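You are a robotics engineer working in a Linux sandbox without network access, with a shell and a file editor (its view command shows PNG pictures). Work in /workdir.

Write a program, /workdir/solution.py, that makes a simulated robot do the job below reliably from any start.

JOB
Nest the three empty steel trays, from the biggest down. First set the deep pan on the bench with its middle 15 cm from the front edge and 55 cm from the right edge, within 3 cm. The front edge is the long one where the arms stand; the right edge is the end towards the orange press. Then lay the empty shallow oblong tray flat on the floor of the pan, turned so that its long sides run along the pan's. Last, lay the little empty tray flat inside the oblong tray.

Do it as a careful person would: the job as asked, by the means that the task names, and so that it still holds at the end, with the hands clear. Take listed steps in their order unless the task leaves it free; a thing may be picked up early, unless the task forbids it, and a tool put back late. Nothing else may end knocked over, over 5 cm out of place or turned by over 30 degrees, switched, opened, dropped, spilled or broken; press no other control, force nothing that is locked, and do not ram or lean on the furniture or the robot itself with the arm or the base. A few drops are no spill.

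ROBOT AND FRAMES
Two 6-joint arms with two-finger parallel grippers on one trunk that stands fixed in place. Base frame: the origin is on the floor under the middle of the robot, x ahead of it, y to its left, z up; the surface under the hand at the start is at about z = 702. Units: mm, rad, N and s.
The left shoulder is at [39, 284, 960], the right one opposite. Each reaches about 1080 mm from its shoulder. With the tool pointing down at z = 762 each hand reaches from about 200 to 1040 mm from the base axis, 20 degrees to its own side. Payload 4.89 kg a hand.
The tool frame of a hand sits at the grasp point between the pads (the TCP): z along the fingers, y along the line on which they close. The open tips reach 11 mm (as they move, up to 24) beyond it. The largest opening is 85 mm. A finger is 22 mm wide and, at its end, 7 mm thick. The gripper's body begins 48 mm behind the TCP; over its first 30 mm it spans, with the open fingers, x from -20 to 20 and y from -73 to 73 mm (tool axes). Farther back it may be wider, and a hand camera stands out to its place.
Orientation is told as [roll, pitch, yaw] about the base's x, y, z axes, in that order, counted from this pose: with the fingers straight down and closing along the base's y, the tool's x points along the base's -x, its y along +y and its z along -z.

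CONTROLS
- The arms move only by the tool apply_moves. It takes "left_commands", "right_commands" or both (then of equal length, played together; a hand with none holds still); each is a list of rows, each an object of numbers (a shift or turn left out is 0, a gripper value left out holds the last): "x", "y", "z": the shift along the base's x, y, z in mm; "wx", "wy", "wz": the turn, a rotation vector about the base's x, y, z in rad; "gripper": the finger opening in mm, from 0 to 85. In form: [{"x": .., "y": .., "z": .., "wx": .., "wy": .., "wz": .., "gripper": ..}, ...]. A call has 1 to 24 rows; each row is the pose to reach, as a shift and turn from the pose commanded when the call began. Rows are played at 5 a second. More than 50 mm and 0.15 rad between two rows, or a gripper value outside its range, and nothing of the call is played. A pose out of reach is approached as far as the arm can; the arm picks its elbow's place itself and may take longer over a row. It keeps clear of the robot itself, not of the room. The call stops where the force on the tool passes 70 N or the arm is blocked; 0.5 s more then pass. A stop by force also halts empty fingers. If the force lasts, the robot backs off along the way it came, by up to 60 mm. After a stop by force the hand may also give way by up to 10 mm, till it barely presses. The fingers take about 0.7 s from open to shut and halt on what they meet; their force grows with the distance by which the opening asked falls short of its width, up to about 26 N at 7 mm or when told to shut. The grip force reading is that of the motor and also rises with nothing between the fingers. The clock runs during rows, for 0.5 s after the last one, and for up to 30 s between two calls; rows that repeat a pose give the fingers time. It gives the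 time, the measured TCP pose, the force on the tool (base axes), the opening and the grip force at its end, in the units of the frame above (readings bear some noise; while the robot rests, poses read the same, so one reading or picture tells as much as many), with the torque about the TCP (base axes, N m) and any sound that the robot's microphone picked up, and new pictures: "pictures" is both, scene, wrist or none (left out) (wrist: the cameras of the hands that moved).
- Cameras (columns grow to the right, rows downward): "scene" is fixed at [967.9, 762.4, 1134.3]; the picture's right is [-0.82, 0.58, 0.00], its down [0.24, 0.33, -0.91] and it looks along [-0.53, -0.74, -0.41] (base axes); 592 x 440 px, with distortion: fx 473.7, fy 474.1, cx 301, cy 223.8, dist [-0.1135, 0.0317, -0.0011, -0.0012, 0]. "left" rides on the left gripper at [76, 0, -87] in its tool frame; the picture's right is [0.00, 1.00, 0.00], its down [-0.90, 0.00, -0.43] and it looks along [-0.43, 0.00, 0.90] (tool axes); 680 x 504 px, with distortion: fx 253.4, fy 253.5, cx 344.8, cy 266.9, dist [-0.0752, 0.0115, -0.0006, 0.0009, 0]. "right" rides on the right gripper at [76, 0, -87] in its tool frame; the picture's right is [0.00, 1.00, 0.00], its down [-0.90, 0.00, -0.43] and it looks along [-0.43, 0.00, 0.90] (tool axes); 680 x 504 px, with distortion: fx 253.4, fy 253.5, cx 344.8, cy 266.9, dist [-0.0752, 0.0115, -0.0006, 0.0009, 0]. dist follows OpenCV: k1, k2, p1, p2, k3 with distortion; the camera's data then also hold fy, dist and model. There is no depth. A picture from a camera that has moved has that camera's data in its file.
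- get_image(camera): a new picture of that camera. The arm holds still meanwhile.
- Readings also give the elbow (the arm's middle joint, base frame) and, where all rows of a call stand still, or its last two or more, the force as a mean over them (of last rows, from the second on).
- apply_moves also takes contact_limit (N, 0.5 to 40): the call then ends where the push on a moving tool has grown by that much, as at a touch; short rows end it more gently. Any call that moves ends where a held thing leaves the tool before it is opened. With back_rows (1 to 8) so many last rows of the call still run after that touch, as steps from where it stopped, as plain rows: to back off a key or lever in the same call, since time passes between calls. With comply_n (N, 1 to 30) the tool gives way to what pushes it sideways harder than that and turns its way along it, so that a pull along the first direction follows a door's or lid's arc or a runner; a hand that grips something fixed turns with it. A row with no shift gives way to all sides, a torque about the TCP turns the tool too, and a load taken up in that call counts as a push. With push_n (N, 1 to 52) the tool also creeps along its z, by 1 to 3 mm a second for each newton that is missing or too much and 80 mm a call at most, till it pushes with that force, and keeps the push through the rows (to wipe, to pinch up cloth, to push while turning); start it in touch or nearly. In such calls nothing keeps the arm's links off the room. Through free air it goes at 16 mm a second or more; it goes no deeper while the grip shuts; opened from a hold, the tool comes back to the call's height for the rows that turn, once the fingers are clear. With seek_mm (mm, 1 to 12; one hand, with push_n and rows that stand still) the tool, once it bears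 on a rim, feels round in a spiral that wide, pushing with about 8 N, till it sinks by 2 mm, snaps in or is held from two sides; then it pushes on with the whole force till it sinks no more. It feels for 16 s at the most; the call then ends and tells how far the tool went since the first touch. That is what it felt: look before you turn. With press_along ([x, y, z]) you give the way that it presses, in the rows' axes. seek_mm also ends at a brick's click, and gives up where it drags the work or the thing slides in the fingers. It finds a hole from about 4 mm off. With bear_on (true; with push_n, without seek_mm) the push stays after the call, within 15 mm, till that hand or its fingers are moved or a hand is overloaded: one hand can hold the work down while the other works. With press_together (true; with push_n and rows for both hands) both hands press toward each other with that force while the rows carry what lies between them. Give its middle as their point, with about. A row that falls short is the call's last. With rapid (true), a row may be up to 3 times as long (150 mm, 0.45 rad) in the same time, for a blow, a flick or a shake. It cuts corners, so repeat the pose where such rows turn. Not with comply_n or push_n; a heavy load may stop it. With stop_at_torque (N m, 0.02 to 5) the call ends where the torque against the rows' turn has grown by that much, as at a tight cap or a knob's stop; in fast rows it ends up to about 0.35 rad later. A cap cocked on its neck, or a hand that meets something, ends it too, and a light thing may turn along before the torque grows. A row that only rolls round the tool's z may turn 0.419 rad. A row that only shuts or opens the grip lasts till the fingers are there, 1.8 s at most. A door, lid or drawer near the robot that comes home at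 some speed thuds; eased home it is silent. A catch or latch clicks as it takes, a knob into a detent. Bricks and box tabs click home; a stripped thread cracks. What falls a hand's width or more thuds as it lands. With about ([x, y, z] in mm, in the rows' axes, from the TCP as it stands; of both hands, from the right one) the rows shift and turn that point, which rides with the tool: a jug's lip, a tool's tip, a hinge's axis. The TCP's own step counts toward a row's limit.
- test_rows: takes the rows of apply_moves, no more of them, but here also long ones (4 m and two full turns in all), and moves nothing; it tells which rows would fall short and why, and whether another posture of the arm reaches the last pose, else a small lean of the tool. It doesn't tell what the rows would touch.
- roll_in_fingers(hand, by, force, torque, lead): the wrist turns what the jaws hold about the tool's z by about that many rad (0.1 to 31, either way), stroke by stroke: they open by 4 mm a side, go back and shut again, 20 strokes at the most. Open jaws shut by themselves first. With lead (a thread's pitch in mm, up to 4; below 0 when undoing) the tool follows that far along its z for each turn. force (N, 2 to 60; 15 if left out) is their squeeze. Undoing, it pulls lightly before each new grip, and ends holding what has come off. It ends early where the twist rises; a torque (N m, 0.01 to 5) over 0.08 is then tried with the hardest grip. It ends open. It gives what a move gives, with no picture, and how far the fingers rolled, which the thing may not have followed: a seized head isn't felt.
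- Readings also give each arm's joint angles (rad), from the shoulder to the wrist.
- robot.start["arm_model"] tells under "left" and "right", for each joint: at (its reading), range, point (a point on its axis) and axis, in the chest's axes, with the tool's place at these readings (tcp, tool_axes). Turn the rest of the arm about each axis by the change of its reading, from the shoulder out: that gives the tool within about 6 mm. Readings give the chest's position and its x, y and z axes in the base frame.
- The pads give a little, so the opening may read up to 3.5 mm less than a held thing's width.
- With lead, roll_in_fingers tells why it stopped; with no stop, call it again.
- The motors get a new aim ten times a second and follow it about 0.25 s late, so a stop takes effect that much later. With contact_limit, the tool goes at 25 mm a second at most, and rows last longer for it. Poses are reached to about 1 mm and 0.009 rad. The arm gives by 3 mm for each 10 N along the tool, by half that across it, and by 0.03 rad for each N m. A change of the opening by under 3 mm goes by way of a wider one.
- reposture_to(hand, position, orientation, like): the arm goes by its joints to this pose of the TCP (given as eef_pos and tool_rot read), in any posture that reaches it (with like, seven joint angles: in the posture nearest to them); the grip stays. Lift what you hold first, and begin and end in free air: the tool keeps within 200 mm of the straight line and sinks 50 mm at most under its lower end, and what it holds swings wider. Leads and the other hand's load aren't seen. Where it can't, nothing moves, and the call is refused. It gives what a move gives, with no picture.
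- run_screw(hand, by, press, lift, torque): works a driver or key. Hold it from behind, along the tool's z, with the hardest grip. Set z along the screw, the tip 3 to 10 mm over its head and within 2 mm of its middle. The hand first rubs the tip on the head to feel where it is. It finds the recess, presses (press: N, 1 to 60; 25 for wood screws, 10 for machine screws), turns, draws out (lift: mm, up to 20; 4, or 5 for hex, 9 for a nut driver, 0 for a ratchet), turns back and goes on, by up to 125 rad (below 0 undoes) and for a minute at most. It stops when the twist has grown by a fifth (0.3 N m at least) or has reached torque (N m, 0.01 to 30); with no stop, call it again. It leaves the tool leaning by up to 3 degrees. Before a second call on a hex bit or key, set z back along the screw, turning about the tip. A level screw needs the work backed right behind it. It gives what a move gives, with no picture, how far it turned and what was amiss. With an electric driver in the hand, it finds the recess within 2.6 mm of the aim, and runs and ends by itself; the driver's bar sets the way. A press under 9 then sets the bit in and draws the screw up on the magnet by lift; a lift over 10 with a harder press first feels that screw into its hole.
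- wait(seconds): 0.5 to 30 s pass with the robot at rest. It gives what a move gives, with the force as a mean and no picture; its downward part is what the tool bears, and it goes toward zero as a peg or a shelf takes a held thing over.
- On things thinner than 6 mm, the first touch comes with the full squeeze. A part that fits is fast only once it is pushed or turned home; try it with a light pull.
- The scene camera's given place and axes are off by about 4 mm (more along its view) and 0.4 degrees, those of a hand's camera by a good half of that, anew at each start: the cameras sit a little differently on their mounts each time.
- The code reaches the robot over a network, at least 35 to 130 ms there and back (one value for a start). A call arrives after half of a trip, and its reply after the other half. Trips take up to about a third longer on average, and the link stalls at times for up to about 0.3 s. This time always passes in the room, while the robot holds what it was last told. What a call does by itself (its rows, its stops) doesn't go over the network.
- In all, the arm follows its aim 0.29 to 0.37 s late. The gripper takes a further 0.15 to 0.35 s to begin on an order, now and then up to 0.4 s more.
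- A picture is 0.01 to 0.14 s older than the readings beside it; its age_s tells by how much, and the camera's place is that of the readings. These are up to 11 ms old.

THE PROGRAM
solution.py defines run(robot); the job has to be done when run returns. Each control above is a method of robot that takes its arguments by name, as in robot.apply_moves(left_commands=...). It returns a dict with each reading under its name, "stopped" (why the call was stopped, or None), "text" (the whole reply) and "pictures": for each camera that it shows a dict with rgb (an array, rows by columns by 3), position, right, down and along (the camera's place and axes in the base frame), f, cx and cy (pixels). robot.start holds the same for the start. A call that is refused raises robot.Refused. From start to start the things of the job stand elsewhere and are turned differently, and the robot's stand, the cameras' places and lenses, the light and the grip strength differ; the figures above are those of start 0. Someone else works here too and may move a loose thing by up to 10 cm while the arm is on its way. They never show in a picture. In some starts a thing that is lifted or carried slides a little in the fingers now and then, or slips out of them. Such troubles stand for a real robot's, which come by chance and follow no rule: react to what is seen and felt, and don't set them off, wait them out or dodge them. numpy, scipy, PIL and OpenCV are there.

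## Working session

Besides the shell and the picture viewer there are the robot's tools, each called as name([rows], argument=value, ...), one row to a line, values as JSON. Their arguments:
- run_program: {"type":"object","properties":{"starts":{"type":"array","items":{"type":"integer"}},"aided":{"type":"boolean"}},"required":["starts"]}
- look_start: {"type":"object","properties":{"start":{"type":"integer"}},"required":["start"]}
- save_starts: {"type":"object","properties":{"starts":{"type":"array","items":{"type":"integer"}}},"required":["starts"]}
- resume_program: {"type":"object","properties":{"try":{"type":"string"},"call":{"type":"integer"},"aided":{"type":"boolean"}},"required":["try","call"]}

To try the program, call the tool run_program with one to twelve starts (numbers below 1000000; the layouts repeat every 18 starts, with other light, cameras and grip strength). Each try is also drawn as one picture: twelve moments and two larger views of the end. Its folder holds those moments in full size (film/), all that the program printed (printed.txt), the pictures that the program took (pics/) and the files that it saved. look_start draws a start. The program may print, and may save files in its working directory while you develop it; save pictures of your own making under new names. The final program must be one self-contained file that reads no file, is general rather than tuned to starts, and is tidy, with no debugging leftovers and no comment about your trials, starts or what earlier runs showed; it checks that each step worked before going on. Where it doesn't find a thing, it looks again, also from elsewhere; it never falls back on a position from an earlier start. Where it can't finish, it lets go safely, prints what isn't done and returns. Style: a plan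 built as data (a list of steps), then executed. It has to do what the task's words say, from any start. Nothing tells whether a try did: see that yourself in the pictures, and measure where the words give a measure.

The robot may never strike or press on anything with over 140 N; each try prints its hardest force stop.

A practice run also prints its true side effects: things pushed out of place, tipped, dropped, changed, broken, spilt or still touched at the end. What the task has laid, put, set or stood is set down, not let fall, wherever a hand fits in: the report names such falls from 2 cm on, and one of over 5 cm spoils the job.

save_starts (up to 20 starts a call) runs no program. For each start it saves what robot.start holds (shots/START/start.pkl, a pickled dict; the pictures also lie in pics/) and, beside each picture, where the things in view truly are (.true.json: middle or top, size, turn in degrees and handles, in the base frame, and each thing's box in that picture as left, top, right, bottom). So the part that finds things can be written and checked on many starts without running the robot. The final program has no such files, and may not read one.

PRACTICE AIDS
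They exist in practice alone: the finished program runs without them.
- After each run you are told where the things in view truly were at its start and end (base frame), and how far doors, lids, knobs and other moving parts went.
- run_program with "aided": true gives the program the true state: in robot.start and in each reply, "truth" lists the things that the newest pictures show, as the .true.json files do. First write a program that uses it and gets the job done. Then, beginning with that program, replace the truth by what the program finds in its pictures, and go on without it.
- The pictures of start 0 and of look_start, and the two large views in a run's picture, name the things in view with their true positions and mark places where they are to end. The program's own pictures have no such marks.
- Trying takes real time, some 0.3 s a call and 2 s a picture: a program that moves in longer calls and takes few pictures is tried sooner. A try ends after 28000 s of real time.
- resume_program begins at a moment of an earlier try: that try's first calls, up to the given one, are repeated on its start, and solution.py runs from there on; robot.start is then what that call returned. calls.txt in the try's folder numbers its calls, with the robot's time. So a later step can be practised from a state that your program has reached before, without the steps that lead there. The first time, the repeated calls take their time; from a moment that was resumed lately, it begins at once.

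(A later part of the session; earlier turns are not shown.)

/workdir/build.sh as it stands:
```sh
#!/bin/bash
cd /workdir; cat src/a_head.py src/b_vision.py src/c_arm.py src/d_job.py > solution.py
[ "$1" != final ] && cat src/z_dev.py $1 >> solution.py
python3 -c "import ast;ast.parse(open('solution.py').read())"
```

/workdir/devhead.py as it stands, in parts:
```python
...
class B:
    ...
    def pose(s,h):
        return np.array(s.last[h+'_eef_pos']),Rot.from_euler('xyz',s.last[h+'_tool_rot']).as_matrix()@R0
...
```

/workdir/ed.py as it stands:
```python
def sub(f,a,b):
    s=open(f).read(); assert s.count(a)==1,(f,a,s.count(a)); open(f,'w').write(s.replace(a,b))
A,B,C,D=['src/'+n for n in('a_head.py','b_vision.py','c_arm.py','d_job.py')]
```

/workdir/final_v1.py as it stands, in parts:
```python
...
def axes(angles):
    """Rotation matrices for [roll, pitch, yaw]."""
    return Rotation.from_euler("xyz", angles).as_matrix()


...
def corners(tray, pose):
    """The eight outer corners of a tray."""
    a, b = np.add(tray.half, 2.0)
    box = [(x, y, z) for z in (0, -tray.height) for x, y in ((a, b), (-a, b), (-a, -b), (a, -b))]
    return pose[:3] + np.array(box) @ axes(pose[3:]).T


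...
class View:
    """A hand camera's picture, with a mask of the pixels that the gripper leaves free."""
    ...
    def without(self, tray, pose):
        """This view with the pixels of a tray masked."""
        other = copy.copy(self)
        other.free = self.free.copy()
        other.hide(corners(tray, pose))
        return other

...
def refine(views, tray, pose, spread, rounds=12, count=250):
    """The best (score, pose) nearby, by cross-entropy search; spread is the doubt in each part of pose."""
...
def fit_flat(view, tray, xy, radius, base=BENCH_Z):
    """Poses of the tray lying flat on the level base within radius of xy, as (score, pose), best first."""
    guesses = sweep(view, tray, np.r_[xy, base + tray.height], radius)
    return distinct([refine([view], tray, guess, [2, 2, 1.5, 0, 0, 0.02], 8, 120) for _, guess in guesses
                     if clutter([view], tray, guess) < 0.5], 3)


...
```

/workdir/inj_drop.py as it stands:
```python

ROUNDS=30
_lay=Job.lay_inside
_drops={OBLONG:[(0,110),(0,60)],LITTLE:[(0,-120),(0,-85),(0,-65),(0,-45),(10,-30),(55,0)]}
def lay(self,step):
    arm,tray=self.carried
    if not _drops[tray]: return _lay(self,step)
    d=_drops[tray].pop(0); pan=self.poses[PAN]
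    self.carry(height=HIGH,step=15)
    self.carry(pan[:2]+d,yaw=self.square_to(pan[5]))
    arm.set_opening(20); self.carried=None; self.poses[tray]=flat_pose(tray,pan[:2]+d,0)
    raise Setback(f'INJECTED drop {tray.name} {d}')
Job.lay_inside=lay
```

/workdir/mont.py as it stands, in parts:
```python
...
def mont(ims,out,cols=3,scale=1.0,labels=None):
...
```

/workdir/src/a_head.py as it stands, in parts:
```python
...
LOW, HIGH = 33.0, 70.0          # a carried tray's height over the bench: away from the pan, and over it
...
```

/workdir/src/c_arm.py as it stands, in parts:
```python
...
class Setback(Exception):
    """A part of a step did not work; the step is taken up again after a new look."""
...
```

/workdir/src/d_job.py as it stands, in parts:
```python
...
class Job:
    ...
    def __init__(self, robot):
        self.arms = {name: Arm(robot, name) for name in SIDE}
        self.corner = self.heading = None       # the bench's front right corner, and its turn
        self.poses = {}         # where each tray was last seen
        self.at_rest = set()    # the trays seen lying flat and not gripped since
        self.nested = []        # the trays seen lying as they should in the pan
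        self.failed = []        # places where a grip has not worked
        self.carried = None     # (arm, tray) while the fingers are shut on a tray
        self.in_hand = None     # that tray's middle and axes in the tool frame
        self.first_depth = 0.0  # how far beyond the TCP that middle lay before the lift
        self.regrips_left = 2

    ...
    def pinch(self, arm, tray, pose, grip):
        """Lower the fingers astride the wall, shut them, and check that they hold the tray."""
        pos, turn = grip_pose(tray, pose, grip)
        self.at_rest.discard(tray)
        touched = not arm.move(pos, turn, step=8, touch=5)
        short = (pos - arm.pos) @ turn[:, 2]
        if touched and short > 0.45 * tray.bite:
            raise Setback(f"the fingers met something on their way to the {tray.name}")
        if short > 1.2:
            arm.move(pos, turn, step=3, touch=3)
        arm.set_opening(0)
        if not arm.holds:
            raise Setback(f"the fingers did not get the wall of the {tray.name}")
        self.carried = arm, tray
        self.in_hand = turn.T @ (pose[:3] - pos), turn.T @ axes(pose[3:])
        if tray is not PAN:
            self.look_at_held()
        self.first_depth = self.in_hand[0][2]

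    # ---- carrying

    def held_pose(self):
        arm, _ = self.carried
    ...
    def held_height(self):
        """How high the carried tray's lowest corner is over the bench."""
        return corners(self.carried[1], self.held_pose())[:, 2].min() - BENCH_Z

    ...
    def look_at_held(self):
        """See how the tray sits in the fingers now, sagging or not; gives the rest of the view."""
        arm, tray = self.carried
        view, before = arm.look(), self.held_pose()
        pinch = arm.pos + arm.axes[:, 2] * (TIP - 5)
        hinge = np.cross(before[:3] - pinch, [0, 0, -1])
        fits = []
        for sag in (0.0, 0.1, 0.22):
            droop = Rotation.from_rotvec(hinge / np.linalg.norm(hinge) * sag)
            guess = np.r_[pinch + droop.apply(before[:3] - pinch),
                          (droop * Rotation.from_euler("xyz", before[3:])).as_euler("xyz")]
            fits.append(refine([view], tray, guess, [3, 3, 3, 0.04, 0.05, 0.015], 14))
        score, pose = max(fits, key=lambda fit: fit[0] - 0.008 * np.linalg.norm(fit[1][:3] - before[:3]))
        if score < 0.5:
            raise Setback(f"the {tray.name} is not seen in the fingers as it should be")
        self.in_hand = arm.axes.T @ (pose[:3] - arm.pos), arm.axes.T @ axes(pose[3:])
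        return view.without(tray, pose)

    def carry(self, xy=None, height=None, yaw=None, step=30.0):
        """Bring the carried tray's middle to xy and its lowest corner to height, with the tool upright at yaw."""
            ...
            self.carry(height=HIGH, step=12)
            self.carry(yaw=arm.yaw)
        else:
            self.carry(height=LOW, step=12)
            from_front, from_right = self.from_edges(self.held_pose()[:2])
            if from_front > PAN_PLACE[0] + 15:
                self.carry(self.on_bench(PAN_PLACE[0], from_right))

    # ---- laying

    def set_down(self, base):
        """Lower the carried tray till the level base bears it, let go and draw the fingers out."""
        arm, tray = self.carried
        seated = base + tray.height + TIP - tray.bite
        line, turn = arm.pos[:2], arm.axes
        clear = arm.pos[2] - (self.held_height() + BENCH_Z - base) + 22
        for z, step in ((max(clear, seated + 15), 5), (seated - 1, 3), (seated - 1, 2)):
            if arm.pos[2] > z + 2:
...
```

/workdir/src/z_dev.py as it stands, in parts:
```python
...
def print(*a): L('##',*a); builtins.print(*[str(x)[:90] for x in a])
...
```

View /workdir/runs/015_start524288/film.png

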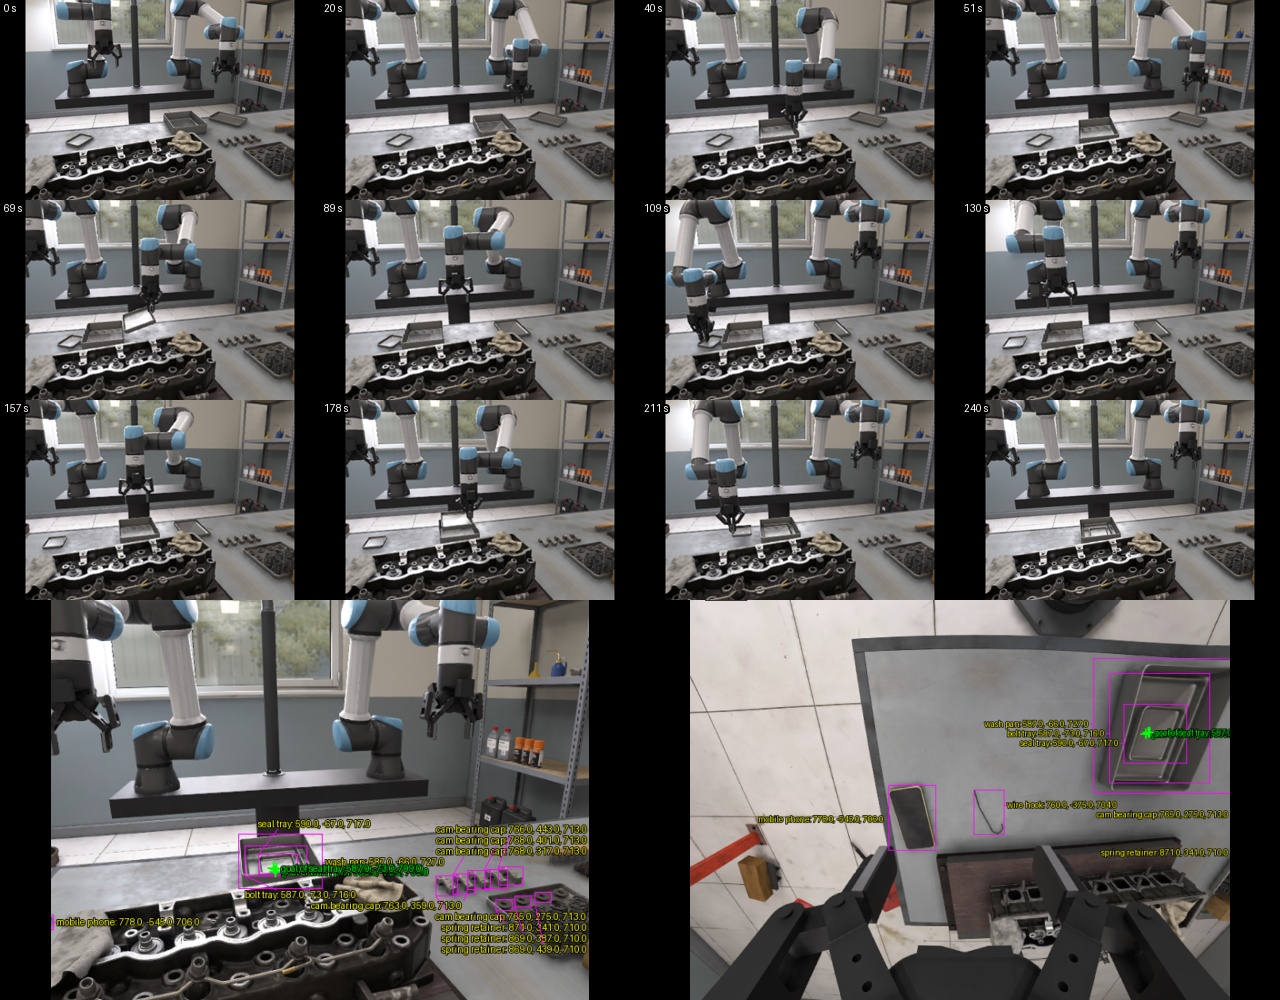

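```bash
cd /workdir && ls runs/015_start524288/pics runs/015_start524288/film | head -90 | tr '\n' ' '; echo; awk '{printf "%s:%s%s ", $1,$2,($4=="get_image"?"I":($4=="test_rows"?"T":""))}' runs/015_start524288/calls.txt; cat mont.py
```

```text
runs/015_start524288/film: 00_0s.png 01_20s.png 02_40s.png 03_51s.png 04_69s.png 05_89s.png 06_109s.png 07_130s.png 08_157s.png 09_178s.png 10_211s.png 11_240s.png  runs/015_start524288/pics: 000_left.json 000_left.png 000_right.json 000_right.png 000_scene.json 000_scene.png 003_right.json 003_right.png 006_right.json 006_right.png 008_right.json 008_right.png 009_left.json 009_left.png 012_left.json 012_left.png 013_left.json 013_left.png 017_left.json 017_left.png 021_left.json 021_left.png 023_left.json 023_left.png 028_left.json 028_left.png 043_left.json 043_left.png 045_left.json 045_left.png 050_left.json 050_left.png 055_left.json 055_left.png 059_left.json 059_left.png 062_left.json 062_left.png 077_left.json 077_left.png 079_left.json 079_left.png 083_right.json 083_right.png 085_right.json 085_right.png 088_right.json 088_right.png 092_right.json 092_right.png 097_right.json 097_right.png 110_right.json 110_right.png 115_right.json 115_right.png 132_left.json 132_left.png 134_left.json 134_left.png 138_left.json 138_left.png 142_left.json 142_left.png 145_left.json 145_left.png 148_left.json 148_left.png 158_left.json 158_left.png 161_right.json 161_right.png 166_right.json 166_right.png 172_right.json 
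1:1.3 2:3.4 3:3.4I 4:5.3 5:5.3I 6:7.0 7:7.1I 8:8.2I 9:13.2 10:13.3I 11:14.3I 12:15.0T 13:16.9 14:18.0 15:18.1I 16:19.8 17:21.4 18:21.4I 19:23.5 20:23.6I 21:24.2T 22:26.1 23:27.1 24:27.2I 25:30.1 26:31.0 27:32.5 28:34.0 29:36.1 30:37.4 31:39.7 32:41.2 33:42.6 34:43.7 35:45.6 36:45.7I 37:50.3 38:50.3I 39:50.9T 40:52.6 41:53.9 42:53.9I 43:55.5 44:57.5 45:58.8 46:58.8I 47:60.4 48:63.4 49:63.5I 50:65.3 51:67.6 52:67.6I 53:69.3 54:72.0 55:72.9 56:75.5 57:80.3 58:81.4 59:82.9 60:84.6 61:85.7 62:89.0 63:89.1I 64:91.0 65:91.1I 66:96.0 67:98.1 68:98.1I 69:100.5 70:100.5I 71:102.0 72:102.0I 73:102.6T 74:104.1 75:105.4 76:105.4I 77:107.0 78:108.8 79:110.3 80:110.3I 81:112.7 82:113.6 83:114.5 84:116.0 85:118.8 86:121.7 87:123.2 88:125.1 89:126.2 90:129.1 91:129.2I 92:129.9T 93:132.0 94:133.1 95:133.2I 96:134.6 97:137.0 98:137.9 99:139.3 100:140.8 101:142.7 102:143.9 103:146.7 104:148.2 105:149.7 106:150.8 107:153.2 108:157.0 109:157.0I 110:161.1 111:161.1I 112:161.8T 113:163.5 114:164.8 115:164.8I 116:167.4 117:168.7 118:168.8I 119:170.3 120:172.3 121:172.3I 122:173.9 123:176.2 124:176.2I 125:177.6 126:180.0 127:183.0 128:184.5 129:186.2 130:187.2 131:189.2 132:189.2I 133:194.9 134:196.3 135:196.4I 136:197.1T 137:198.8 138:200.0 139:200.1I 140:201.5 141:202.4 142:204.2 143:205.1 144:206.6 145:206.6I 146:208.2 147:211.4 148:211.4I 149:213.2 150:215.1 151:215.1I 152:216.5 153:218.9 154:221.8 155:223.2 156:224.7 157:226.3 158:227.4 159:230.1 160:233.9 161:233.9I 162:238.9 163:239.8 import numpy as np, cv2
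def mont(ims,out,cols=3,scale=1.0,labels=None):
    ims=[cv2.resize(i,None,fx=scale,fy=scale,interpolation=cv2.INTER_AREA) if scale!=1 else i for i in ims]
    h=max(i.shape[0] for i in ims); w=max(i.shape[1] for i in ims)
    M=np.zeros((h*((len(ims)+cols-1)//cols),w*cols,3),np.uint8)
    for k,i in enumerate(ims):
        i=np.ascontiguousarray(i if i.ndim==3 else np.dstack([i]*3)).copy()
        if labels: cv2.putText(i,str(labels[k]),(4,14),0,0.45,(255,255,0),1)
        M[(k//cols)*h:(k//cols)*h+i.shape[0],(k%cols)*w:(k%cols)*w+i.shape[1]]=i
    cv2.imwrite(out,M[...,::-1])
```

```bash
cd /workdir && python3 - <<'E'
import cv2,json
from mont import mont
d='runs/015_start524288/'
n=['043_left','045_left','050_left','055_left','059_left','062_left']
ims=[cv2.imread(d+'pics/'+x+'.png')[...,::-1] for x in n]
mont(ims,'m524.png',3,0.75,n)
for x in n: print(x,json.load(open(d+'pics/'+x+'.json'))['position'])
E
```

```text
043_left [548.5, -71.8, 973.4]
045_left [483.6, 448.8, 973.3]
050_left [426.5, 459.8, 852.3]
055_left [424.2, 461.0, 816.6]
059_left [514.9, 206.9, 850.5]
062_left [530.0, -8.6, 897.5]
```

View /workdir/m524.png

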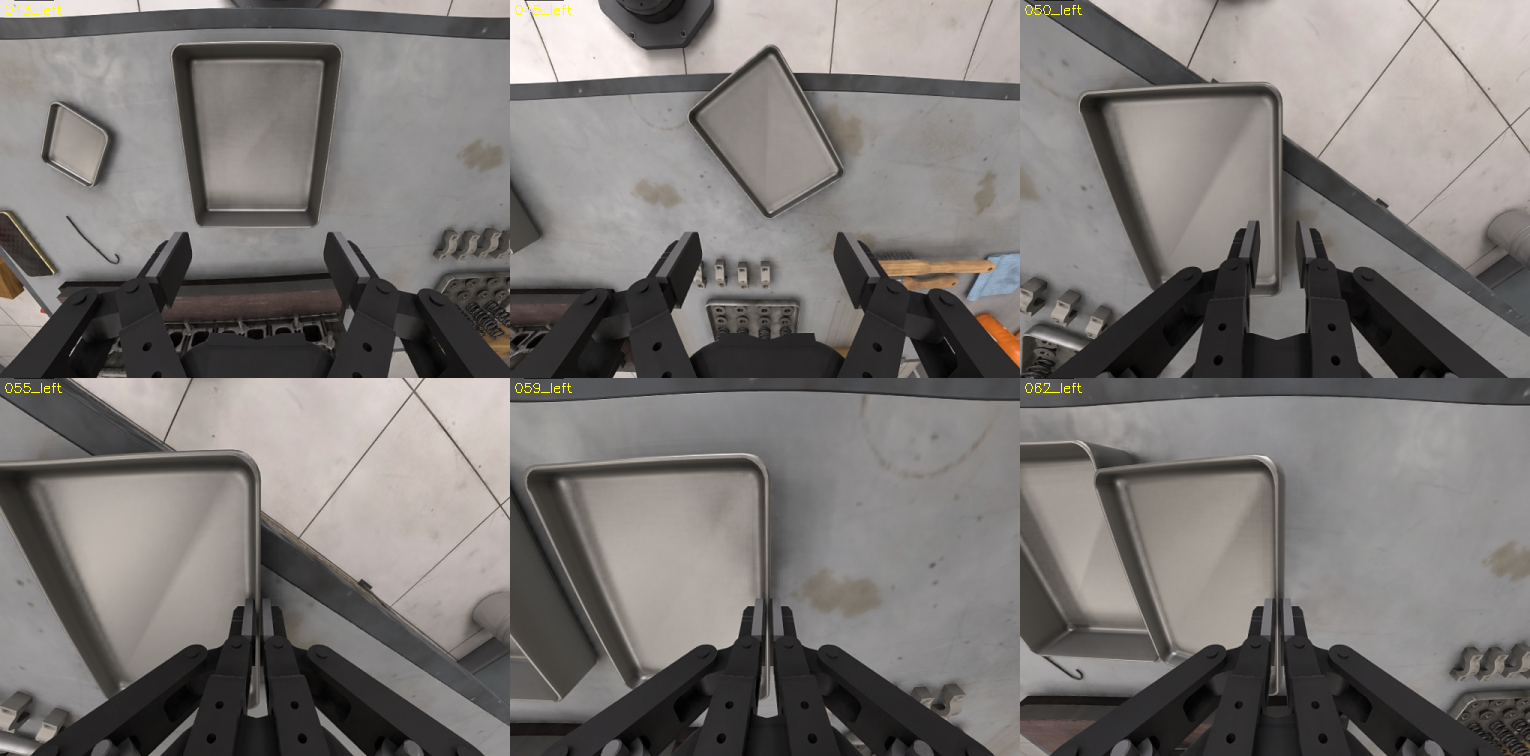

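```bash
cd /workdir && ./build.sh && cat flt.sh
```

```text
grep -v "go_over\|settle\|test every\|  pic \|fit_flat\|weakest\|refine\|rank_\|Step:" "$1" | sed 's/<<module>//; s/ \[[-0-9., ]*\] Fz/ Fz/; s/ r0.0 p0.0//g; s/ 0\.[0-9]s$//; s/stopped in row.*force.*/TOUCH/; s/stopped in \(row [0-9]*\).*left the tool.*/LOST \1/' | cut -c1-120
```

run_program(starts=[524288], aided=true)

```text
start 524288: the program ran to its end; ended at 134 s after 95 calls; force stops 0; side effects: none; picture: runs/016_start524288/film.png
truly, at the start (base frame, mm): wash pan middle [547.0, 172.0, 727.0], turned 180.0 degrees; bare front strip top [570.0, 100.0, 702.0], turned 180.0 degrees; bolt tray middle [526.0, 450.0, 712.0], turned -146.0 degrees; wash pan top [547.0, 172.0, 705.0], turned 180.0 degrees; seal tray middle [590.0, -334.0, 709.0], turned 145.0 degrees; bolt tray top [526.0, 450.0, 705.0], turned -146.0 degrees; cam bearing cap middle [763.0, 359.0, 713.0], turned 179.0 degrees; cam bearing cap middle [768.0, 401.0, 713.0], turned -179.0 degrees; cam bearing cap middle [768.0, 317.0, 713.0], turned 179.0 degrees; cam bearing cap middle [766.0, 443.0, 713.0], turned -178.0 degrees; cam bearing cap middle [765.0, 275.0, 713.0], turned 180.0 degrees; spring retainer middle [869.0, 387.0, 710.0], turned 180.0 degrees; spring retainer middle [871.0, 341.0, 710.0], turned 180.0 degrees; spring retainer middle [869.0, 439.0, 710.0], turned 180.0 degrees; spring retainer middle [869.0, 489.0, 710.0], turned 180.0 degrees; spring retainer middle [910.0, 390.0, 710.0], turned 180.0 degrees
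truly, at the end (base frame, mm): wash pan middle [593.0, -70.0, 727.0], turned 180.0 degrees; bare front strip top [570.0, 100.0, 702.0], turned 180.0 degrees; bolt tray middle [592.0, -84.0, 716.0], turned 180.0 degrees; wash pan top [593.0, -70.0, 705.0], turned 180.0 degrees; seal tray middle [593.0, -77.0, 717.0], turned -180.0 degrees; bolt tray top [592.0, -84.0, 709.0], turned 180.0 degrees; cam bearing cap middle [763.0, 359.0, 713.0], turned 179.0 degrees; cam bearing cap middle [768.0, 317.0, 713.0], turned 179.0 degrees; cam bearing cap middle [765.0, 275.0, 713.0], turned 180.0 degrees; cam bearing cap middle [768.0, 401.0, 713.0], turned -179.0 degrees; wire hook middle [760.0, -375.0, 704.0], turned -155.0 degrees; cam bearing cap middle [766.0, 443.0, 713.0], turned -178.0 degrees; mobile phone middle [778.0, -545.0, 706.0], turned -172.0 degrees; spring retainer middle [871.0, 341.0, 710.0], turned 180.0 degrees; spring retainer middle [869.0, 387.0, 710.0], turned 180.0 degrees; spring retainer middle [869.0, 439.0, 710.0], turned 180.0 degrees
truly, parts that move: second valve guide slides from 0 (shut) to 1 (open) mm: 0 at the start, 0 to 0 on the way, 0 at the end; third valve guide slides from 0 (shut) to 1 (open) mm: 0 at the start, 0 to 0 on the way, 0 at the end; fourth valve guide slides from 0 (shut) to 1 (open) mm: 0 at the start, 0 to 0 on the way, 0 at the end; fifth valve guide slides from 0 (shut) to 1 (open) mm: 0 at the start, 0 to 0 on the way, 0 at the end; sixth valve guide slides from 0 (shut) to 1 (open) mm: 0 at the start, 0 to 0 on the way, 0 at the end; seventh valve guide slides from 0 (shut) to 1 (open) mm: 0 at the start, 0 to 0 on the way, 0 at the end
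Step: set the deep pan at its place on the bench
Step: lay the oblong tray flat in the pan
Step: lay the little tray flat in the oblong tray
Setback: the little tray is not where it was
Step: lay the little tray flat in the oblong tray
Done: the three trays are nested at the pan's place.
```

```bash
cd /workdir && export OMP_NUM_THREADS=1 && bash flt.sh runs/016_start524288/log.txt | sed -n 18,100p; python3 - <<'E'
import cv2,json,numpy as np
import final_v1 as S
np.set_printoptions(precision=1,suppress=True)
d='runs/015_start524288/pics/'
C=np.array([[0,1,0],[-0.9,0,-0.43],[-0.43,0,0.9]]); C/=np.linalg.norm(C,axis=1,keepdims=True)
def view(x):
    p=json.load(open(d+x+'.json')); p['rgb']=cv2.imread(d+x+'.png')[...,::-1]
    A=np.array([p[k] for k in('right','down','along')]); T=A.T@C; pos=np.array(p['position'])-T@[76,0,-87]
    return S.View(p,pos,T,3),pos,T
for x in('055_left','059_left','062_left'):
    v,pos,T=view(x); best=[]
    yaw=np.arctan2(-T[1,0],-T[0,0])
    for sag in np.arange(0,0.6,0.05):
        R=S.axes([sag,0,yaw]); pinch=pos+T[:,2]*10
        g=np.r_[pinch+R@[0,-65.5,0],sag,0,yaw]
        best.append(S.refine([v],S.OBLONG,g,[3,3,3,.04,.05,.015],14))
    s,p=max(best,key=lambda f:f[0])
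    print(x,'tcp',pos,'score %.2f'%s,p[:3],np.degrees(p[3:]),'lowest',S.corners(S.OBLONG,p)[:,2].min()-702, 'ymin',S.corners(S.OBLONG,p)[:,1].min())
    if x!='055_left': print('  pan',[(round(s,2),q[:2],round(np.degrees(q[5]))) for s,q in S.fit_flat(v.without(S.OBLONG,p),S.PAN,np.array([590,-110]),90)[:2]])
E
```

```text
  23 t30.4 set_down<set_on_bench l [589.1, 8.3, 756.9] Fz -4.3 w 3.0 TOUCH
  24 t31.9 set_opening<let_go l [588.7, 9.3, 756.5] Fz 0.0 w 9.9 
  25 t33.2 set_down<set_on_bench l [588.5, 9.0, 791.9] Fz 0.4 w 9.9 
  32 t43.1 pick_up l [486.8, 503.2, 856.0] Fz 0.2 w 23.9 
  33 t44.4 pick_up l [487.0, 500.9, 763.3] Fz 0.8 w 23.9 
  36 t48.0 pinch<pick_up l [489.2, 503.8, 732.0] Fz -0.7 w 23.9 
  37 t48.9 pinch<pick_up l [489.0, 502.8, 730.2] Fz -0.1 w 23.9 
  38 t50.3 set_opening<pinch l [488.9, 502.7, 730.3] Fz 2.8 w 2.7 
      TRUE bolt tray [527.0, 449.0, 712.0] y 34 tilt 0 [702.0, 722.0]
    > held [525.7 447.9 723.4 r-1.7 p0.0 y34.4] drop 7.0
  40 t51.9 carry<lift l [487.2, 502.8, 763.3] Fz -3.0 w 2.7 
      TRUE bolt tray [525.0, 449.0, 744.0] y 35 tilt 1 [733.0, 755.0]
  41 t55.0 carry<lay_inside l [594.6, 203.6, 763.6] Fz -3.3 w 2.7 
      TRUE bolt tray [596.0, 138.0, 745.0] y 1 tilt 1 [734.0, 755.0]
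    > held [593.7 137.7 755.9 r-1.2 p-0.5 y1.1] drop 0.9
  43 t56.6 carry<lay_inside l [593.9, 204.6, 802.9] Fz -2.8 w 2.7 
      TRUE bolt tray [596.0, 138.0, 784.0] y 1 tilt 1 [773.0, 795.0]
  44 t58.9 carry<lay_inside l [610.7, -11.7, 801.6] Fz -3.4 w 2.7 
      TRUE bolt tray [611.0, -78.0, 782.0] y 0 tilt 1 [771.0, 794.0]
    > held [609.0 -77.6 793.4 r-1.4 p-0.3 y0.4] drop 1.3
  46 t60.2 carry<line_up l [592.2, -15.5, 801.5] Fz -3.3 w 2.7 
      TRUE bolt tray [593.0, -81.0, 782.0] y 0 tilt 1 [771.0, 793.0]
  47 t62.7 set_down<lay_inside l [591.8, -14.6, 759.6] Fz -2.7 w 2.7 
      TRUE bolt tray [593.0, -81.0, 740.0] y 0 tilt 1 [729.0, 751.0]
  48 t65.2 set_down<lay_inside l [591.8, -16.0, 734.5] Fz 1.9 w 2.7 
      TRUE bolt tray [592.0, -82.0, 716.0] y 0 tilt 0 [706.0, 726.0]
  49 t66.7 set_opening<let_go l [591.8, -15.7, 734.0] Fz 3.2 w 8.2 
      TRUE wash pan [593.0, -70.0, 727.0] y 0 tilt 0 [702.0, 752.0]
      TRUE bolt tray [592.0, -84.0, 716.0] y 0 tilt 0 [706.0, 726.0]
  50 t68.3 set_down<lay_inside l [591.9, -15.5, 790.2] Fz 0.1 w 8.2 
  58 t80.4 pick_up r [568.9, -368.9, 858.2] Fz 0.1 w 23.5 
  59 t81.6 pick_up r [567.5, -368.5, 756.9] Fz 0.9 w 23.5 
      TRUE seal tray [612.0, -316.0, 709.0] y -34 tilt 0 [702.0, 716.0]
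      TRUE seal tray [617.0, -312.0, 709.0] y -34 tilt 0 [702.0, 716.0]
## Setback: the little tray is not where it was
      TRUE seal tray [655.0, -281.0, 709.0] y -31 tilt 0 [702.0, 716.0]
  71 t98.9 pick_up r [637.7, -318.1, 855.9] Fz -0.2 w 24.0 
  72 t100.2 pick_up r [635.9, -317.5, 760.4] Fz 0.1 w 24.0 
  76 t104.3 pinch<pick_up r [634.2, -317.4, 729.9] Fz 0.1 w 24.0 
  77 t105.8 set_opening<pinch r [634.2, -317.4, 730.2] Fz 2.0 w 2.8 
      TRUE seal tray [654.0, -281.0, 709.0] y -30 tilt 0 [702.0, 716.0]
    > held [654.3 -282.1 714.9 r0.8 p-0.5 y-29.6] drop 8.5
  79 t107.5 carry<lift r [634.0, -317.1, 764.3] Fz -0.6 w 2.8 
      TRUE seal tray [654.0, -281.0, 743.0] y -29 tilt 0 [736.0, 750.0]
  80 t108.8 carry<lift r [570.5, -316.4, 762.3] Fz -1.1 w 2.8 
      TRUE seal tray [590.0, -280.0, 741.0] y -29 tilt 0 [734.0, 748.0]
  81 t110.4 carry<lay_inside r [589.6, -276.9, 765.0] Fz -1.2 w 2.8 
      TRUE seal tray [590.0, -236.0, 743.0] y 0 tilt 0 [736.0, 751.0]
    > held [590.6 -235.7 748.0 r0.8 p-1.1 y-0.6] drop 1.5
  83 t112.0 carry<lay_inside r [588.1, -276.6, 804.6] Fz -1.1 w 2.8 
      TRUE seal tray [588.0, -236.0, 783.0] y -1 tilt 1 [775.0, 791.0]
  84 t113.8 carry<lay_inside r [610.2, -125.3, 803.1] Fz -2.0 w 2.8 
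      TRUE seal tray [610.0, -84.0, 781.0] y 0 tilt 1 [774.0, 789.0]
    > held [610.6 -84.1 785.8 r0.7 p-0.9 y-0.1] drop 1.7
  86 t115.2 carry<line_up r [593.2, -118.4, 805.2] Fz -0.2 w 2.8 
      TRUE seal tray [593.0, -77.0, 784.0] y 0 tilt 1 [776.0, 791.0]
  87 t117.7 set_down<lay_inside r [592.5, -119.6, 764.7] Fz -0.5 w 2.8 
      TRUE seal tray [592.0, -79.0, 743.0] y 0 tilt 1 [735.0, 751.0]
  88 t120.3 set_down<lay_inside r [593.4, -117.8, 738.9] Fz -0.7 w 2.8 
      TRUE seal tray [593.0, -77.0, 717.0] y 0 tilt 0 [710.0, 725.0]
  89 t121.8 set_opening<let_go r [593.3, -117.9, 739.0] Fz 1.0 w 9.8 
  90 t123.5 set_down<lay_inside r [594.0, -118.2, 789.8] Fz -0.1 w 9.8 
## Done: the three trays are nested at the pan's place.
055_left tcp [487.1 504.1 729.8] score 0.86 [525.  449.8 722.6] [-2.8 -0.3 34.8] lowest -2.988372933464575 ymin 340.91956219527003
059_left tcp [590.9 206.6 763.5] score 1.02 [590.3 140.5 744.3] [-2.5 -0.2  0.9] lowest 18.956969286964977 ymin 70.77384892141042
  pan [(0.49, array([ 621.6, -105.4]), -90), (0.47, array([611.1, -96.5]), 88)]
062_left tcp [605.9  -9.1 810.4] score 0.86 [606.3 -73.1 779.8] [16.4  0.5  0.1] lowest 38.70027915727212 ymin -137.97224614047303
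  pan [(0.56, array([ 577.5, -134.4]), -90), (0.52, array([ 557.3, -153.6]), 0)]
```

```bash
cd /workdir && export OMP_NUM_THREADS=1 && cat > held_t.py <<'E'
import cv2,json,numpy as np,sys,glob,os
from scipy.spatial.transform import Rotation
import final_v1 as S
np.set_printoptions(precision=1,suppress=True,linewidth=200)
C=np.array([[0,1,0],[-0.9,0,-0.43],[-0.43,0,0.9]]); C/=np.linalg.norm(C,axis=1,keepdims=True)
def view(f):
    p=json.load(open(f+'.json')); p['rgb']=cv2.imread(f+'.png')[...,::-1]
    A=np.array([p[k] for k in('right','down','along')]); T=A.T@C; u,_,vt=np.linalg.svd(T); T=u@vt
    pos=np.array(p['position'])-T@[76,0,-87]
    return S.View(p,pos,T,3),pos,T
if __name__=='__main__':
    d='runs/015_start524288/pics/'
    v,pos,T=view(d+'055_left'); pose=np.r_[525,449.8,722.6,np.radians([-2.0,-0.3,34.8])]
    mid,fr=T.T@(pose[:3]-pos),T.T@S.axes(pose[3:]); print(mid)
    for x in('059_left','062_left'):
        v,pos,T=view(d+x); before=np.r_[pos+T@mid,Rotation.from_matrix(T@fr).as_euler('xyz')]
        pinch=pos+T[:,2]*19; hinge=np.cross(before[:3]-pinch,[0,0,-1])
        for slide in(0,6,12):
          for sag in(0,.1,.22):
            dr=Rotation.from_rotvec(hinge/np.linalg.norm(hinge)*sag)
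            g=np.r_[pinch+dr.apply(before[:3]+slide*T[:,2]-pinch),(dr*Rotation.from_euler('xyz',before[3:])).as_euler('xyz')]
            s,p=S.refine([v],S.OBLONG,g,[3,3,3,.04,.05,.015],14)
            print(x,slide,sag,'%.2f %.2f'%(s,s-0.008*np.linalg.norm(p[:3]-before[:3])),p[:3],np.degrees(p[3:]),'drop %.1f'%((T.T@(p[:3]-pos))[2]-mid[2]))
E
python3 held_t.py; cat runs/015_start524288/printed.txt; grep -h "> held" runs/0{07,09,10,11}*/log.txt | awk '{print $NF}' | sort -n | tr '\n' ' '
```

```text
[ -0.3 -66.2   7.4]
059_left 0 0 1.01 0.92 [590.3 140.5 744.4] [-2.4 -0.3  0.9] drop 12.0
059_left 0 0.1 0.94 0.88 [591.4 139.8 748.9] [ 2.1  0.6 -0.2] drop 7.5
059_left 0 0.22 0.82 0.66 [589.8 140.1 736.3] [ 9.1  1.2 -0.7] drop 20.1
059_left 6 0 1.02 0.92 [590.3 140.5 744.3] [-2.5 -0.2  0.9] drop 12.1
059_left 6 0.1 1.01 0.91 [590.4 140.3 743.9] [-2.6 -0.1  0.7] drop 12.5
059_left 6 0.22 0.84 0.64 [589.2 139.7 732.1] [ 6.1  1.  -0.6] drop 24.3
059_left 12 0 1.02 0.91 [590.4 140.3 743.7] [-2.9 -0.   0.6] drop 12.7
059_left 12 0.1 1.02 0.91 [590.6 140.  743.5] [-2.9  0.   0.5] drop 12.9
059_left 12 0.22 0.84 0.64 [589.1 139.6 731.2] [ 5.5  1.  -0.6] drop 25.2
062_left 0 0 0.59 0.56 [609.  -74.4 806.6] [-6.8 -2.1  1. ] drop -3.3
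062_left 0 0.1 0.51 0.42 [605.5 -75.3 792.2] [ 4.4 -7.2  0.7] drop 11.1
062_left 0 0.22 0.77 0.59 [606.1 -73.4 781.4] [16.2 -1.3 -0.3] drop 21.9
062_left 6 0 0.52 0.45 [606.5 -74.6 794.3] [-2.  -4.   1.5] drop 9.0
062_left 6 0.1 0.54 0.41 [604.4 -75.5 787.8] [-1.1 -8.6  0.6] drop 15.5
062_left 6 0.22 0.86 0.66 [606.2 -73.1 779.5] [16.2  0.4  0.1] drop 23.8
062_left 12 0 0.53 0.42 [607.  -75.1 789.9] [-3.9 -1.7  0.8] drop 13.5
062_left 12 0.1 0.61 0.41 [603.  -75.3 778.7] [ 8.9 -8.8 -0.1] drop 24.6
062_left 12 0.22 0.86 0.62 [605.2 -74.2 773.2] [12.4  0.2  0.4] drop 30.1
Step: set the deep pan at its place on the bench
Setback: the deep pan has been moved
Step: set the deep pan at its place on the bench
Step: lay the oblong tray flat in the pan
Setback: the deep pan is not where it was
Step: set the deep pan at its place on the bench
Step: lay the oblong tray flat in the pan
Step: lay the little tray flat in the oblong tray
Done: the three trays are nested at the pan's place.
-2.6 -1.4 -1.1 -0.6 -0.5 -0.4 -0.1 0.5 0.7 0.7 0.9 1.0 1.0 1.2 1.3 1.3 1.4 1.5 1.8 1.8 1.8 1.9 2.2 2.4 2.5 2.6 2.7 2.8 2.9 3.0 3.0 3.2 3.4 3.5 3.5 4.3 4.6 4.6 5.1 5.2 6.2 6.7 6.8 7.4 8.3 8.5 8.6 8.7 10.0 10.6 11.0 11.2 12.8 12.9 14.4 
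```

```bash
cd /workdir && export OMP_NUM_THREADS=1 && cat > held_e.py <<'E'
import pickle,glob,numpy as np,time
from scipy.spatial.transform import Rotation
import final_v1 as S
np.set_printoptions(precision=1,suppress=True,linewidth=200)
def est(v,tray,pos,T,mid,fr,G,pen):
    before=np.r_[pos+T@mid,Rotation.from_matrix(T@fr).as_euler('xyz')]
    pinch=pos+T[:,2]*19; hinge=np.cross(before[:3]-pinch,[0,0,-1]); fits=[]
    for slide,sag in G:
        dr=Rotation.from_rotvec(hinge/np.linalg.norm(hinge)*sag)
        g=np.r_[pinch+dr.apply(before[:3]+slide*tray.bite*T[:,2]-pinch),(dr*Rotation.from_euler('xyz',before[3:])).as_euler('xyz')]
        fits.append(S.refine([v],tray,g,[3,3,3,.04,.05,.015],14))
    return max(fits,key=lambda f:f[0]-pen*np.linalg.norm(f[1][:3]-before[:3]))
OLD=([(0,0),(0,.1),(0,.22)],.008)
NEW=([(0,0),(0,.1),(0,.22),(.4,0),(.8,0),(.4,.22)],.008)
for d in sorted(glob.glob('runs/0*_start*')):
    st=None
    for f in sorted(glob.glob(d+'/r*look_at_held*.pkl')):
        r=pickle.load(open(f,'rb'))
        if 'truth' not in r: continue
        h=[h for h in('left','right') if h in r['pictures']][0]
        pos=np.array(r[h+'_eef_pos']); T=S.axes(r[h+'_tool_rot'])@S.TOOL_DOWN
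        tray,name=(S.OBLONG,'bolt tray') if h=='left' else (S.LITTLE,'seal tray')
        t=[t for t in r['truth'] if t['name']==name and 'centre' in t]
        if not t: continue
        t=t[0]; c=np.array(t['centre'])+[0,0,tray.height/2]
        if np.linalg.norm(c-pos)>90: continue
        v=S.View(r['pictures'][h],pos,T,r[h+'_grip_width'])
        td=(T.T@(c-pos))[2]
        if 'pinch' in f:
            if t['tilt']>2: st=None; continue
            mid,fr=T.T@(c-pos),T.T@S.axes([0,0,np.radians(t['yaw'])]); st=[]
            for G in(OLD,NEW):
                s,p=est(v,tray,pos,T,mid,fr,*G); st.append([T.T@(p[:3]-pos),T.T@S.axes(p[3:]),(T.T@(p[:3]-pos))[2]])
            t0=td; continue
        if not st: continue
        out=''
        for G,s_ in zip((OLD,NEW),st):
            s,p=est(v,tray,pos,T,s_[0],s_[1],*G); s_[0],s_[1]=T.T@(p[:3]-pos),T.T@S.axes(p[3:])
            out+=' | %.2f drop %.1f low err %.1f'%(s,s_[0][2]-s_[2],S.corners(tray,p)[:,2].min()-t['foot_top_z'][0])
        print(d[5:],tray.name[:3],'true %.1f tilt %s'%(td-t0,t['tilt']),out,flush=True)
E
timeout 550 python3 held_e.py
```

```text
011_start12 obl true 1.9 tilt 1  | 0.98 drop 3.4 low err -5.4 | 0.98 drop 3.4 low err -5.4
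011_start12 obl true 1.7 tilt 1  | 0.92 drop 6.7 low err -10.2 | 0.92 drop 6.8 low err -10.3
011_start12 lit true 0.1 tilt 1  | 0.82 drop 1.1 low err -2.1 | 0.82 drop 1.1 low err -2.1
011_start12 lit true 0.3 tilt 1  | 0.81 drop 2.3 low err -3.3 | 0.81 drop 2.2 low err -3.2
011_start13 obl true 0.7 tilt 0  | 0.96 drop 0.4 low err -1.9 | 0.96 drop 0.4 low err -1.9
011_start13 obl true 0.5 tilt 1  | 0.91 drop 0.7 low err -0.8 | 0.91 drop 0.7 low err -0.8
011_start13 lit true 0.4 tilt 1  | 0.73 drop 3.3 low err -9.5 | 0.73 drop 3.3 low err -9.5
011_start13 lit true 0.1 tilt 1  | 0.77 drop 2.6 low err -6.8 | 0.77 drop 4.3 low err -11.2
011_start14 obl true 1.3 tilt 1  | 0.97 drop 0.9 low err 0.3 | 0.97 drop 0.9 low err 0.3
011_start14 obl true 1.4 tilt 1  | 0.91 drop 1.7 low err -2.6 | 0.91 drop 1.7 low err -2.6
011_start14 lit true -0.0 tilt 1  | 0.78 drop 1.3 low err -5.6 | 0.78 drop 1.3 low err -5.6
011_start14 lit true 0.8 tilt 1  | 0.79 drop 1.5 low err -4.8 | 0.79 drop 1.5 low err -4.8
011_start16 obl true 1.6 tilt 1  | 0.97 drop 2.3 low err 0.9 | 0.97 drop 2.3 low err 0.9
011_start16 obl true 1.4 tilt 1  | 0.92 drop 2.8 low err 0.4 | 0.92 drop 2.8 low err 0.4
011_start16 lit true 4.7 tilt 2  | 0.78 drop 5.2 low err 2.2 | 0.78 drop 5.2 low err 2.2
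011_start16 lit true 5.2 tilt 2  | 0.79 drop 6.2 low err 0.6 | 0.79 drop 6.2 low err 0.6
011_start8 obl true 1.2 tilt 1  | 0.93 drop 1.6 low err -3.3 | 0.93 drop 1.6 low err -3.3
011_start8 lit true -0.1 tilt 0  | 0.74 drop 0.1 low err -1.3 | 0.75 drop 0.4 low err -3.7
011_start8 lit true 0.3 tilt 1  | 0.79 drop 0.5 low err -1.2 | 0.79 drop 0.8 low err -3.1
011_start9 obl true 2.4 tilt 1  | 0.99 drop 1.4 low err -7.1 | 0.99 drop 1.4 low err -7.1
011_start9 obl true 1.8 tilt 2  | 0.92 drop 1.5 low err -6.5 | 0.92 drop 1.5 low err -6.5
011_start9 lit true 0.2 tilt 0  | 0.80 drop 1.7 low err -6.2 | 0.80 drop 1.7 low err -6.2
011_start9 lit true 1.2 tilt 1  | 0.81 drop 4.0 low err -10.0 | 0.81 drop 4.0 low err -10.0
014_start14 obl true 1.8 tilt 1  | 0.99 drop 1.4 low err 1.0 | 0.99 drop 1.4 low err 1.0
014_start14 obl true 1.7 tilt 1  | 0.92 drop 2.9 low err -2.8 | 0.92 drop 2.9 low err -2.8
014_start14 lit true 0.3 tilt 1  | 0.79 drop 1.7 low err -4.2 | 0.79 drop 1.7 low err -4.2
014_start14 lit true 0.9 tilt 1  | 0.80 drop 2.5 low err -5.3 | 0.80 drop 2.5 low err -5.3
016_start524288 obl true 0.4 tilt 1  | 0.98 drop 2.8 low err -4.7 | 0.98 drop 2.0 low err -5.0
016_start524288 obl true 1.3 tilt 1  | 0.92 drop 3.6 low err -4.7 | 0.93 drop 4.1 low err -9.3
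016_start524288 lit true 0.6 tilt 0  | 0.81 drop 1.6 low err -3.5 | 0.81 drop 1.6 low err -3.5
016_start524288 lit true 0.6 tilt 1  | 0.81 drop 1.9 low err -3.4 | 0.81 drop 1.9 low err -3.4
```

```bash
cd /workdir && python3 - <<'E'
from ed import *
sub(D,'''        """See how the tray sits in the fingers now, sagging or not; gives the rest of the view."""''',
'''        """See how the tray sits in the fingers now, slid, sagging or neither; gives the rest of the view."""''')
sub(D,'''        for sag in (0.0, 0.1, 0.22):
''','''        for slide, sag in ((0.0, 0.0), (0.0, 0.1), (0.0, 0.22), (0.4, 0.0), (0.4, 0.22), (0.8, 0.0)):
''')
sub(D,'''pinch + droop.apply(before[:3] - pinch),''','''pinch + droop.apply(before[:3] + slide * tray.bite * arm.axes[:, 2] - pinch),''')
sub(D,'''            self.look_at_held()
            if self.in_hand[0][2] - self.first_depth > 0.6 * step.tray.bite and self.regrips_left:
                self.regrips_left -= 1
                raise Setback(f"the {step.tray.name} has slid in the fingers")
            self.carry(height=HIGH, step=15)
''','''        self.raise_over_pan()
''')
sub(D,'''    # ---- laying
''','''    def raise_over_pan(self):
        """Raise the carried tray till it is seen to clear the pan's walls; one that has slid needs a new grip."""
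        _, tray = self.carried
        for _ in range(3):
            self.look_at_held()
            if self.in_hand[0][2] - self.first_depth > 0.6 * tray.bite and self.regrips_left:
                self.regrips_left -= 1
                raise Setback(f"the {tray.name} has slid in the fingers")
            if self.held_height() > HIGH - 8:
                break
            self.carry(height=HIGH, step=15)

    # ---- laying
''')
sub(D,'self.regrips_left = 2','self.regrips_left = 4')
E
./build.sh inj_drop.py && sed -n '/def look_at_held/,/def carry/p;/def lay_inside/,/def see_pan/p' src/d_job.py
```

```text
    def look_at_held(self):
        """See how the tray sits in the fingers now, slid, sagging or neither; gives the rest of the view."""
        arm, tray = self.carried
        view, before = arm.look(), self.held_pose()
        pinch = arm.pos + arm.axes[:, 2] * (TIP - 5)
        hinge = np.cross(before[:3] - pinch, [0, 0, -1])
        fits = []
        for slide, sag in ((0.0, 0.0), (0.0, 0.1), (0.0, 0.22), (0.4, 0.0), (0.4, 0.22), (0.8, 0.0)):
            droop = Rotation.from_rotvec(hinge / np.linalg.norm(hinge) * sag)
            guess = np.r_[pinch + droop.apply(before[:3] + slide * tray.bite * arm.axes[:, 2] - pinch),
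                          (droop * Rotation.from_euler("xyz", before[3:])).as_euler("xyz")]
            fits.append(refine([view], tray, guess, [3, 3, 3, 0.04, 0.05, 0.015], 14))
        score, pose = max(fits, key=lambda fit: fit[0] - 0.008 * np.linalg.norm(fit[1][:3] - before[:3]))
        if score < 0.5:
            raise Setback(f"the {tray.name} is not seen in the fingers as it should be")
        self.in_hand = arm.axes.T @ (pose[:3] - arm.pos), arm.axes.T @ axes(pose[3:])
        return view.without(tray, pose)

    def carry(self, xy=None, height=None, yaw=None, step=30.0):
    def lay_inside(self, step):
        """Take the carried tray over the pan, line it up with the tray that takes it and lay it in."""
        pan, outer = self.poses[PAN], self.poses[step.into]
        if not self.by_the_pan():
            away = np.sign(self.held_pose()[1] - pan[1]) * (np.hypot(*step.tray.half) + PAN.half[1] + 20)
            self.carry(pan[:2] + [0, away], yaw=self.square_to(pan[5]))
        self.raise_over_pan()
        self.carry(outer[:2] + [PEEP, 0], HIGH, self.square_to(outer[5]))
        outer = outer + self.see_pan(self.look_at_held()) - pan
        yaw = self.square_to(outer[5])
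        from_fingers = np.sign(self.in_hand[0][1]) * axes([0, 0, yaw])[:2, 1]
        self.line_up(outer[:2] + FINGER_ROOM * from_fingers, yaw, HIGH)
        self.set_down(seat(step.tray))

    def see_pan(self, view):
```

run_program(starts=[12], aided=true)

```text
start 12: the program ran to its end; ended at 320 s after 224 calls; force stops 0; side effects: none; picture: runs/017_start12/film.png
truly, at the start (base frame, mm): wash pan middle [570.0, 143.0, 727.0], turned 180.0 degrees; bare front strip top [570.0, 50.0, 702.0], turned 180.0 degrees; bolt tray middle [584.0, 427.0, 712.0], turned 25.0 degrees; wash pan top [570.0, 143.0, 705.0], turned 180.0 degrees; seal tray middle [533.0, -507.0, 709.0], turned 72.0 degrees; bolt tray top [584.0, 427.0, 705.0], turned 25.0 degrees; cam bearing cap middle [763.0, 309.0, 713.0], turned 179.0 degrees; cam bearing cap middle [767.0, 267.0, 713.0], turned 179.0 degrees; cam bearing cap middle [765.0, 225.0, 713.0], turned 180.0 degrees; cam bearing cap middle [768.0, 351.0, 713.0], turned -179.0 degrees; cam bearing cap middle [766.0, 393.0, 713.0], turned -178.0 degrees; spring retainer middle [870.0, 291.0, 710.0], turned 180.0 degrees; spring retainer middle [869.0, 337.0, 710.0], turned 180.0 degrees; wire hook middle [760.0, -425.0, 704.0], turned -155.0 degrees; spring retainer middle [869.0, 389.0, 710.0], turned 180.0 degrees; spring retainer middle [910.0, 290.0, 710.0], turned 180.0 degrees
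truly, at the end (base frame, mm): wash pan middle [585.0, -119.0, 727.0], turned 180.0 degrees; bare front strip top [570.0, 50.0, 702.0], turned 180.0 degrees; bolt tray middle [586.0, -127.0, 716.0], turned 0.0 degrees; wash pan top [585.0, -119.0, 705.0], turned 180.0 degrees; seal tray middle [599.0, -145.0, 717.0], turned -1.0 degrees; bolt tray top [586.0, -127.0, 709.0], turned 0.0 degrees; cam bearing cap middle [763.0, 309.0, 713.0], turned 179.0 degrees; cam bearing cap middle [768.0, 351.0, 713.0], turned -179.0 degrees; cam bearing cap middle [766.0, 393.0, 713.0], turned -178.0 degrees; cam bearing cap middle [767.0, 267.0, 713.0], turned 179.0 degrees; wire hook middle [760.0, -425.0, 704.0], turned -155.0 degrees; cam bearing cap middle [765.0, 225.0, 713.0], turned 180.0 degrees; mobile phone middle [778.0, -595.0, 706.0], turned -172.0 degrees; spring retainer middle [869.0, 337.0, 710.0], turned 180.0 degrees; spring retainer middle [870.0, 291.0, 710.0], turned 180.0 degrees; spring retainer middle [869.0, 389.0, 710.0], turned 180.0 degrees
truly, parts that move: second valve guide slides from 0 (shut) to 1 (open) mm: 0 at the start, 0 to 0 on the way, 0 at the end; third valve guide slides from 0 (shut) to 1 (open) mm: 0 at the start, 0 to 0 on the way, 0 at the end; seventh valve guide slides from 0 (shut) to 1 (open) mm: 0 at the start, 0 to 0 on the way, 0 at the end; fourth valve guide slides from 0 (shut) to 1 (open) mm: 0 at the start, 0 to 0 on the way, 0 at the end; fifth valve guide slides from 0 (shut) to 1 (open) mm: 0 at the start, 0 to 0 on the way, 0 at the end; sixth valve guide slides from 0 (shut) to 1 (open) mm: 0 at the start, 0 to 0 on the way, 0 at the end
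Step: set the deep pan at its place on the bench
Setback: the deep pan has been moved
Step: set the deep pan at its place on the bench
Step: lay the oblong tray flat in the pan
Setback: INJECTED drop oblong tray (0, 110)
Step: lay the oblong tray flat in the pan
Setback: INJECTED drop oblong tray (0, 60)
Step: lay the oblong tray flat in the pan
Step: lay the little tray flat in the oblong tray
Setback: INJECTED drop little tray (0, -120)
Step: lay the little tray flat in the oblong tray
Setback: INJECTED drop little tray (0, -85)
Step: lay the little tray flat in the oblong tray
Setback: INJECTED drop little tray (0, -65)
Step: lay the little tray flat in the oblong tray
Setback: INJECTED drop little tray (0, -45)
Step: lay the little tray flat in the oblong tray
Setback: INJECTED drop little tray (10, -30)
Done: the three trays are nested at the pan's place.
```

```bash
cd /workdir && ./build.sh final && cp solution.py final_v2.py && awk 'length>120' solution.py; grep -c "DEV\|INJECT" solution.py; tail -25 solution.py
```

```text
0
            if self.carried:
                with setbacks_told():
                    way()


def run(robot):
    job = Job(robot)
    step = PLAN[0]
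    for rounds_left in range(ROUNDS, -1, -1):
        with setbacks_told():
            if job.corner is None:
                job.survey()
            step = job.first_open_step()
            if step is None or not rounds_left:
                break
            print("Step:", step.words)
            job.perform(step)
        job.free_hands()
    for name in SIDE:
        with setbacks_told():
            job.rest(name)
    if step is None:
        print("Done: the three trays are nested at the pan's place.")
    else:
        print("Not done:", "; ".join(later.words for later in PLAN[PLAN.index(step):]))
```

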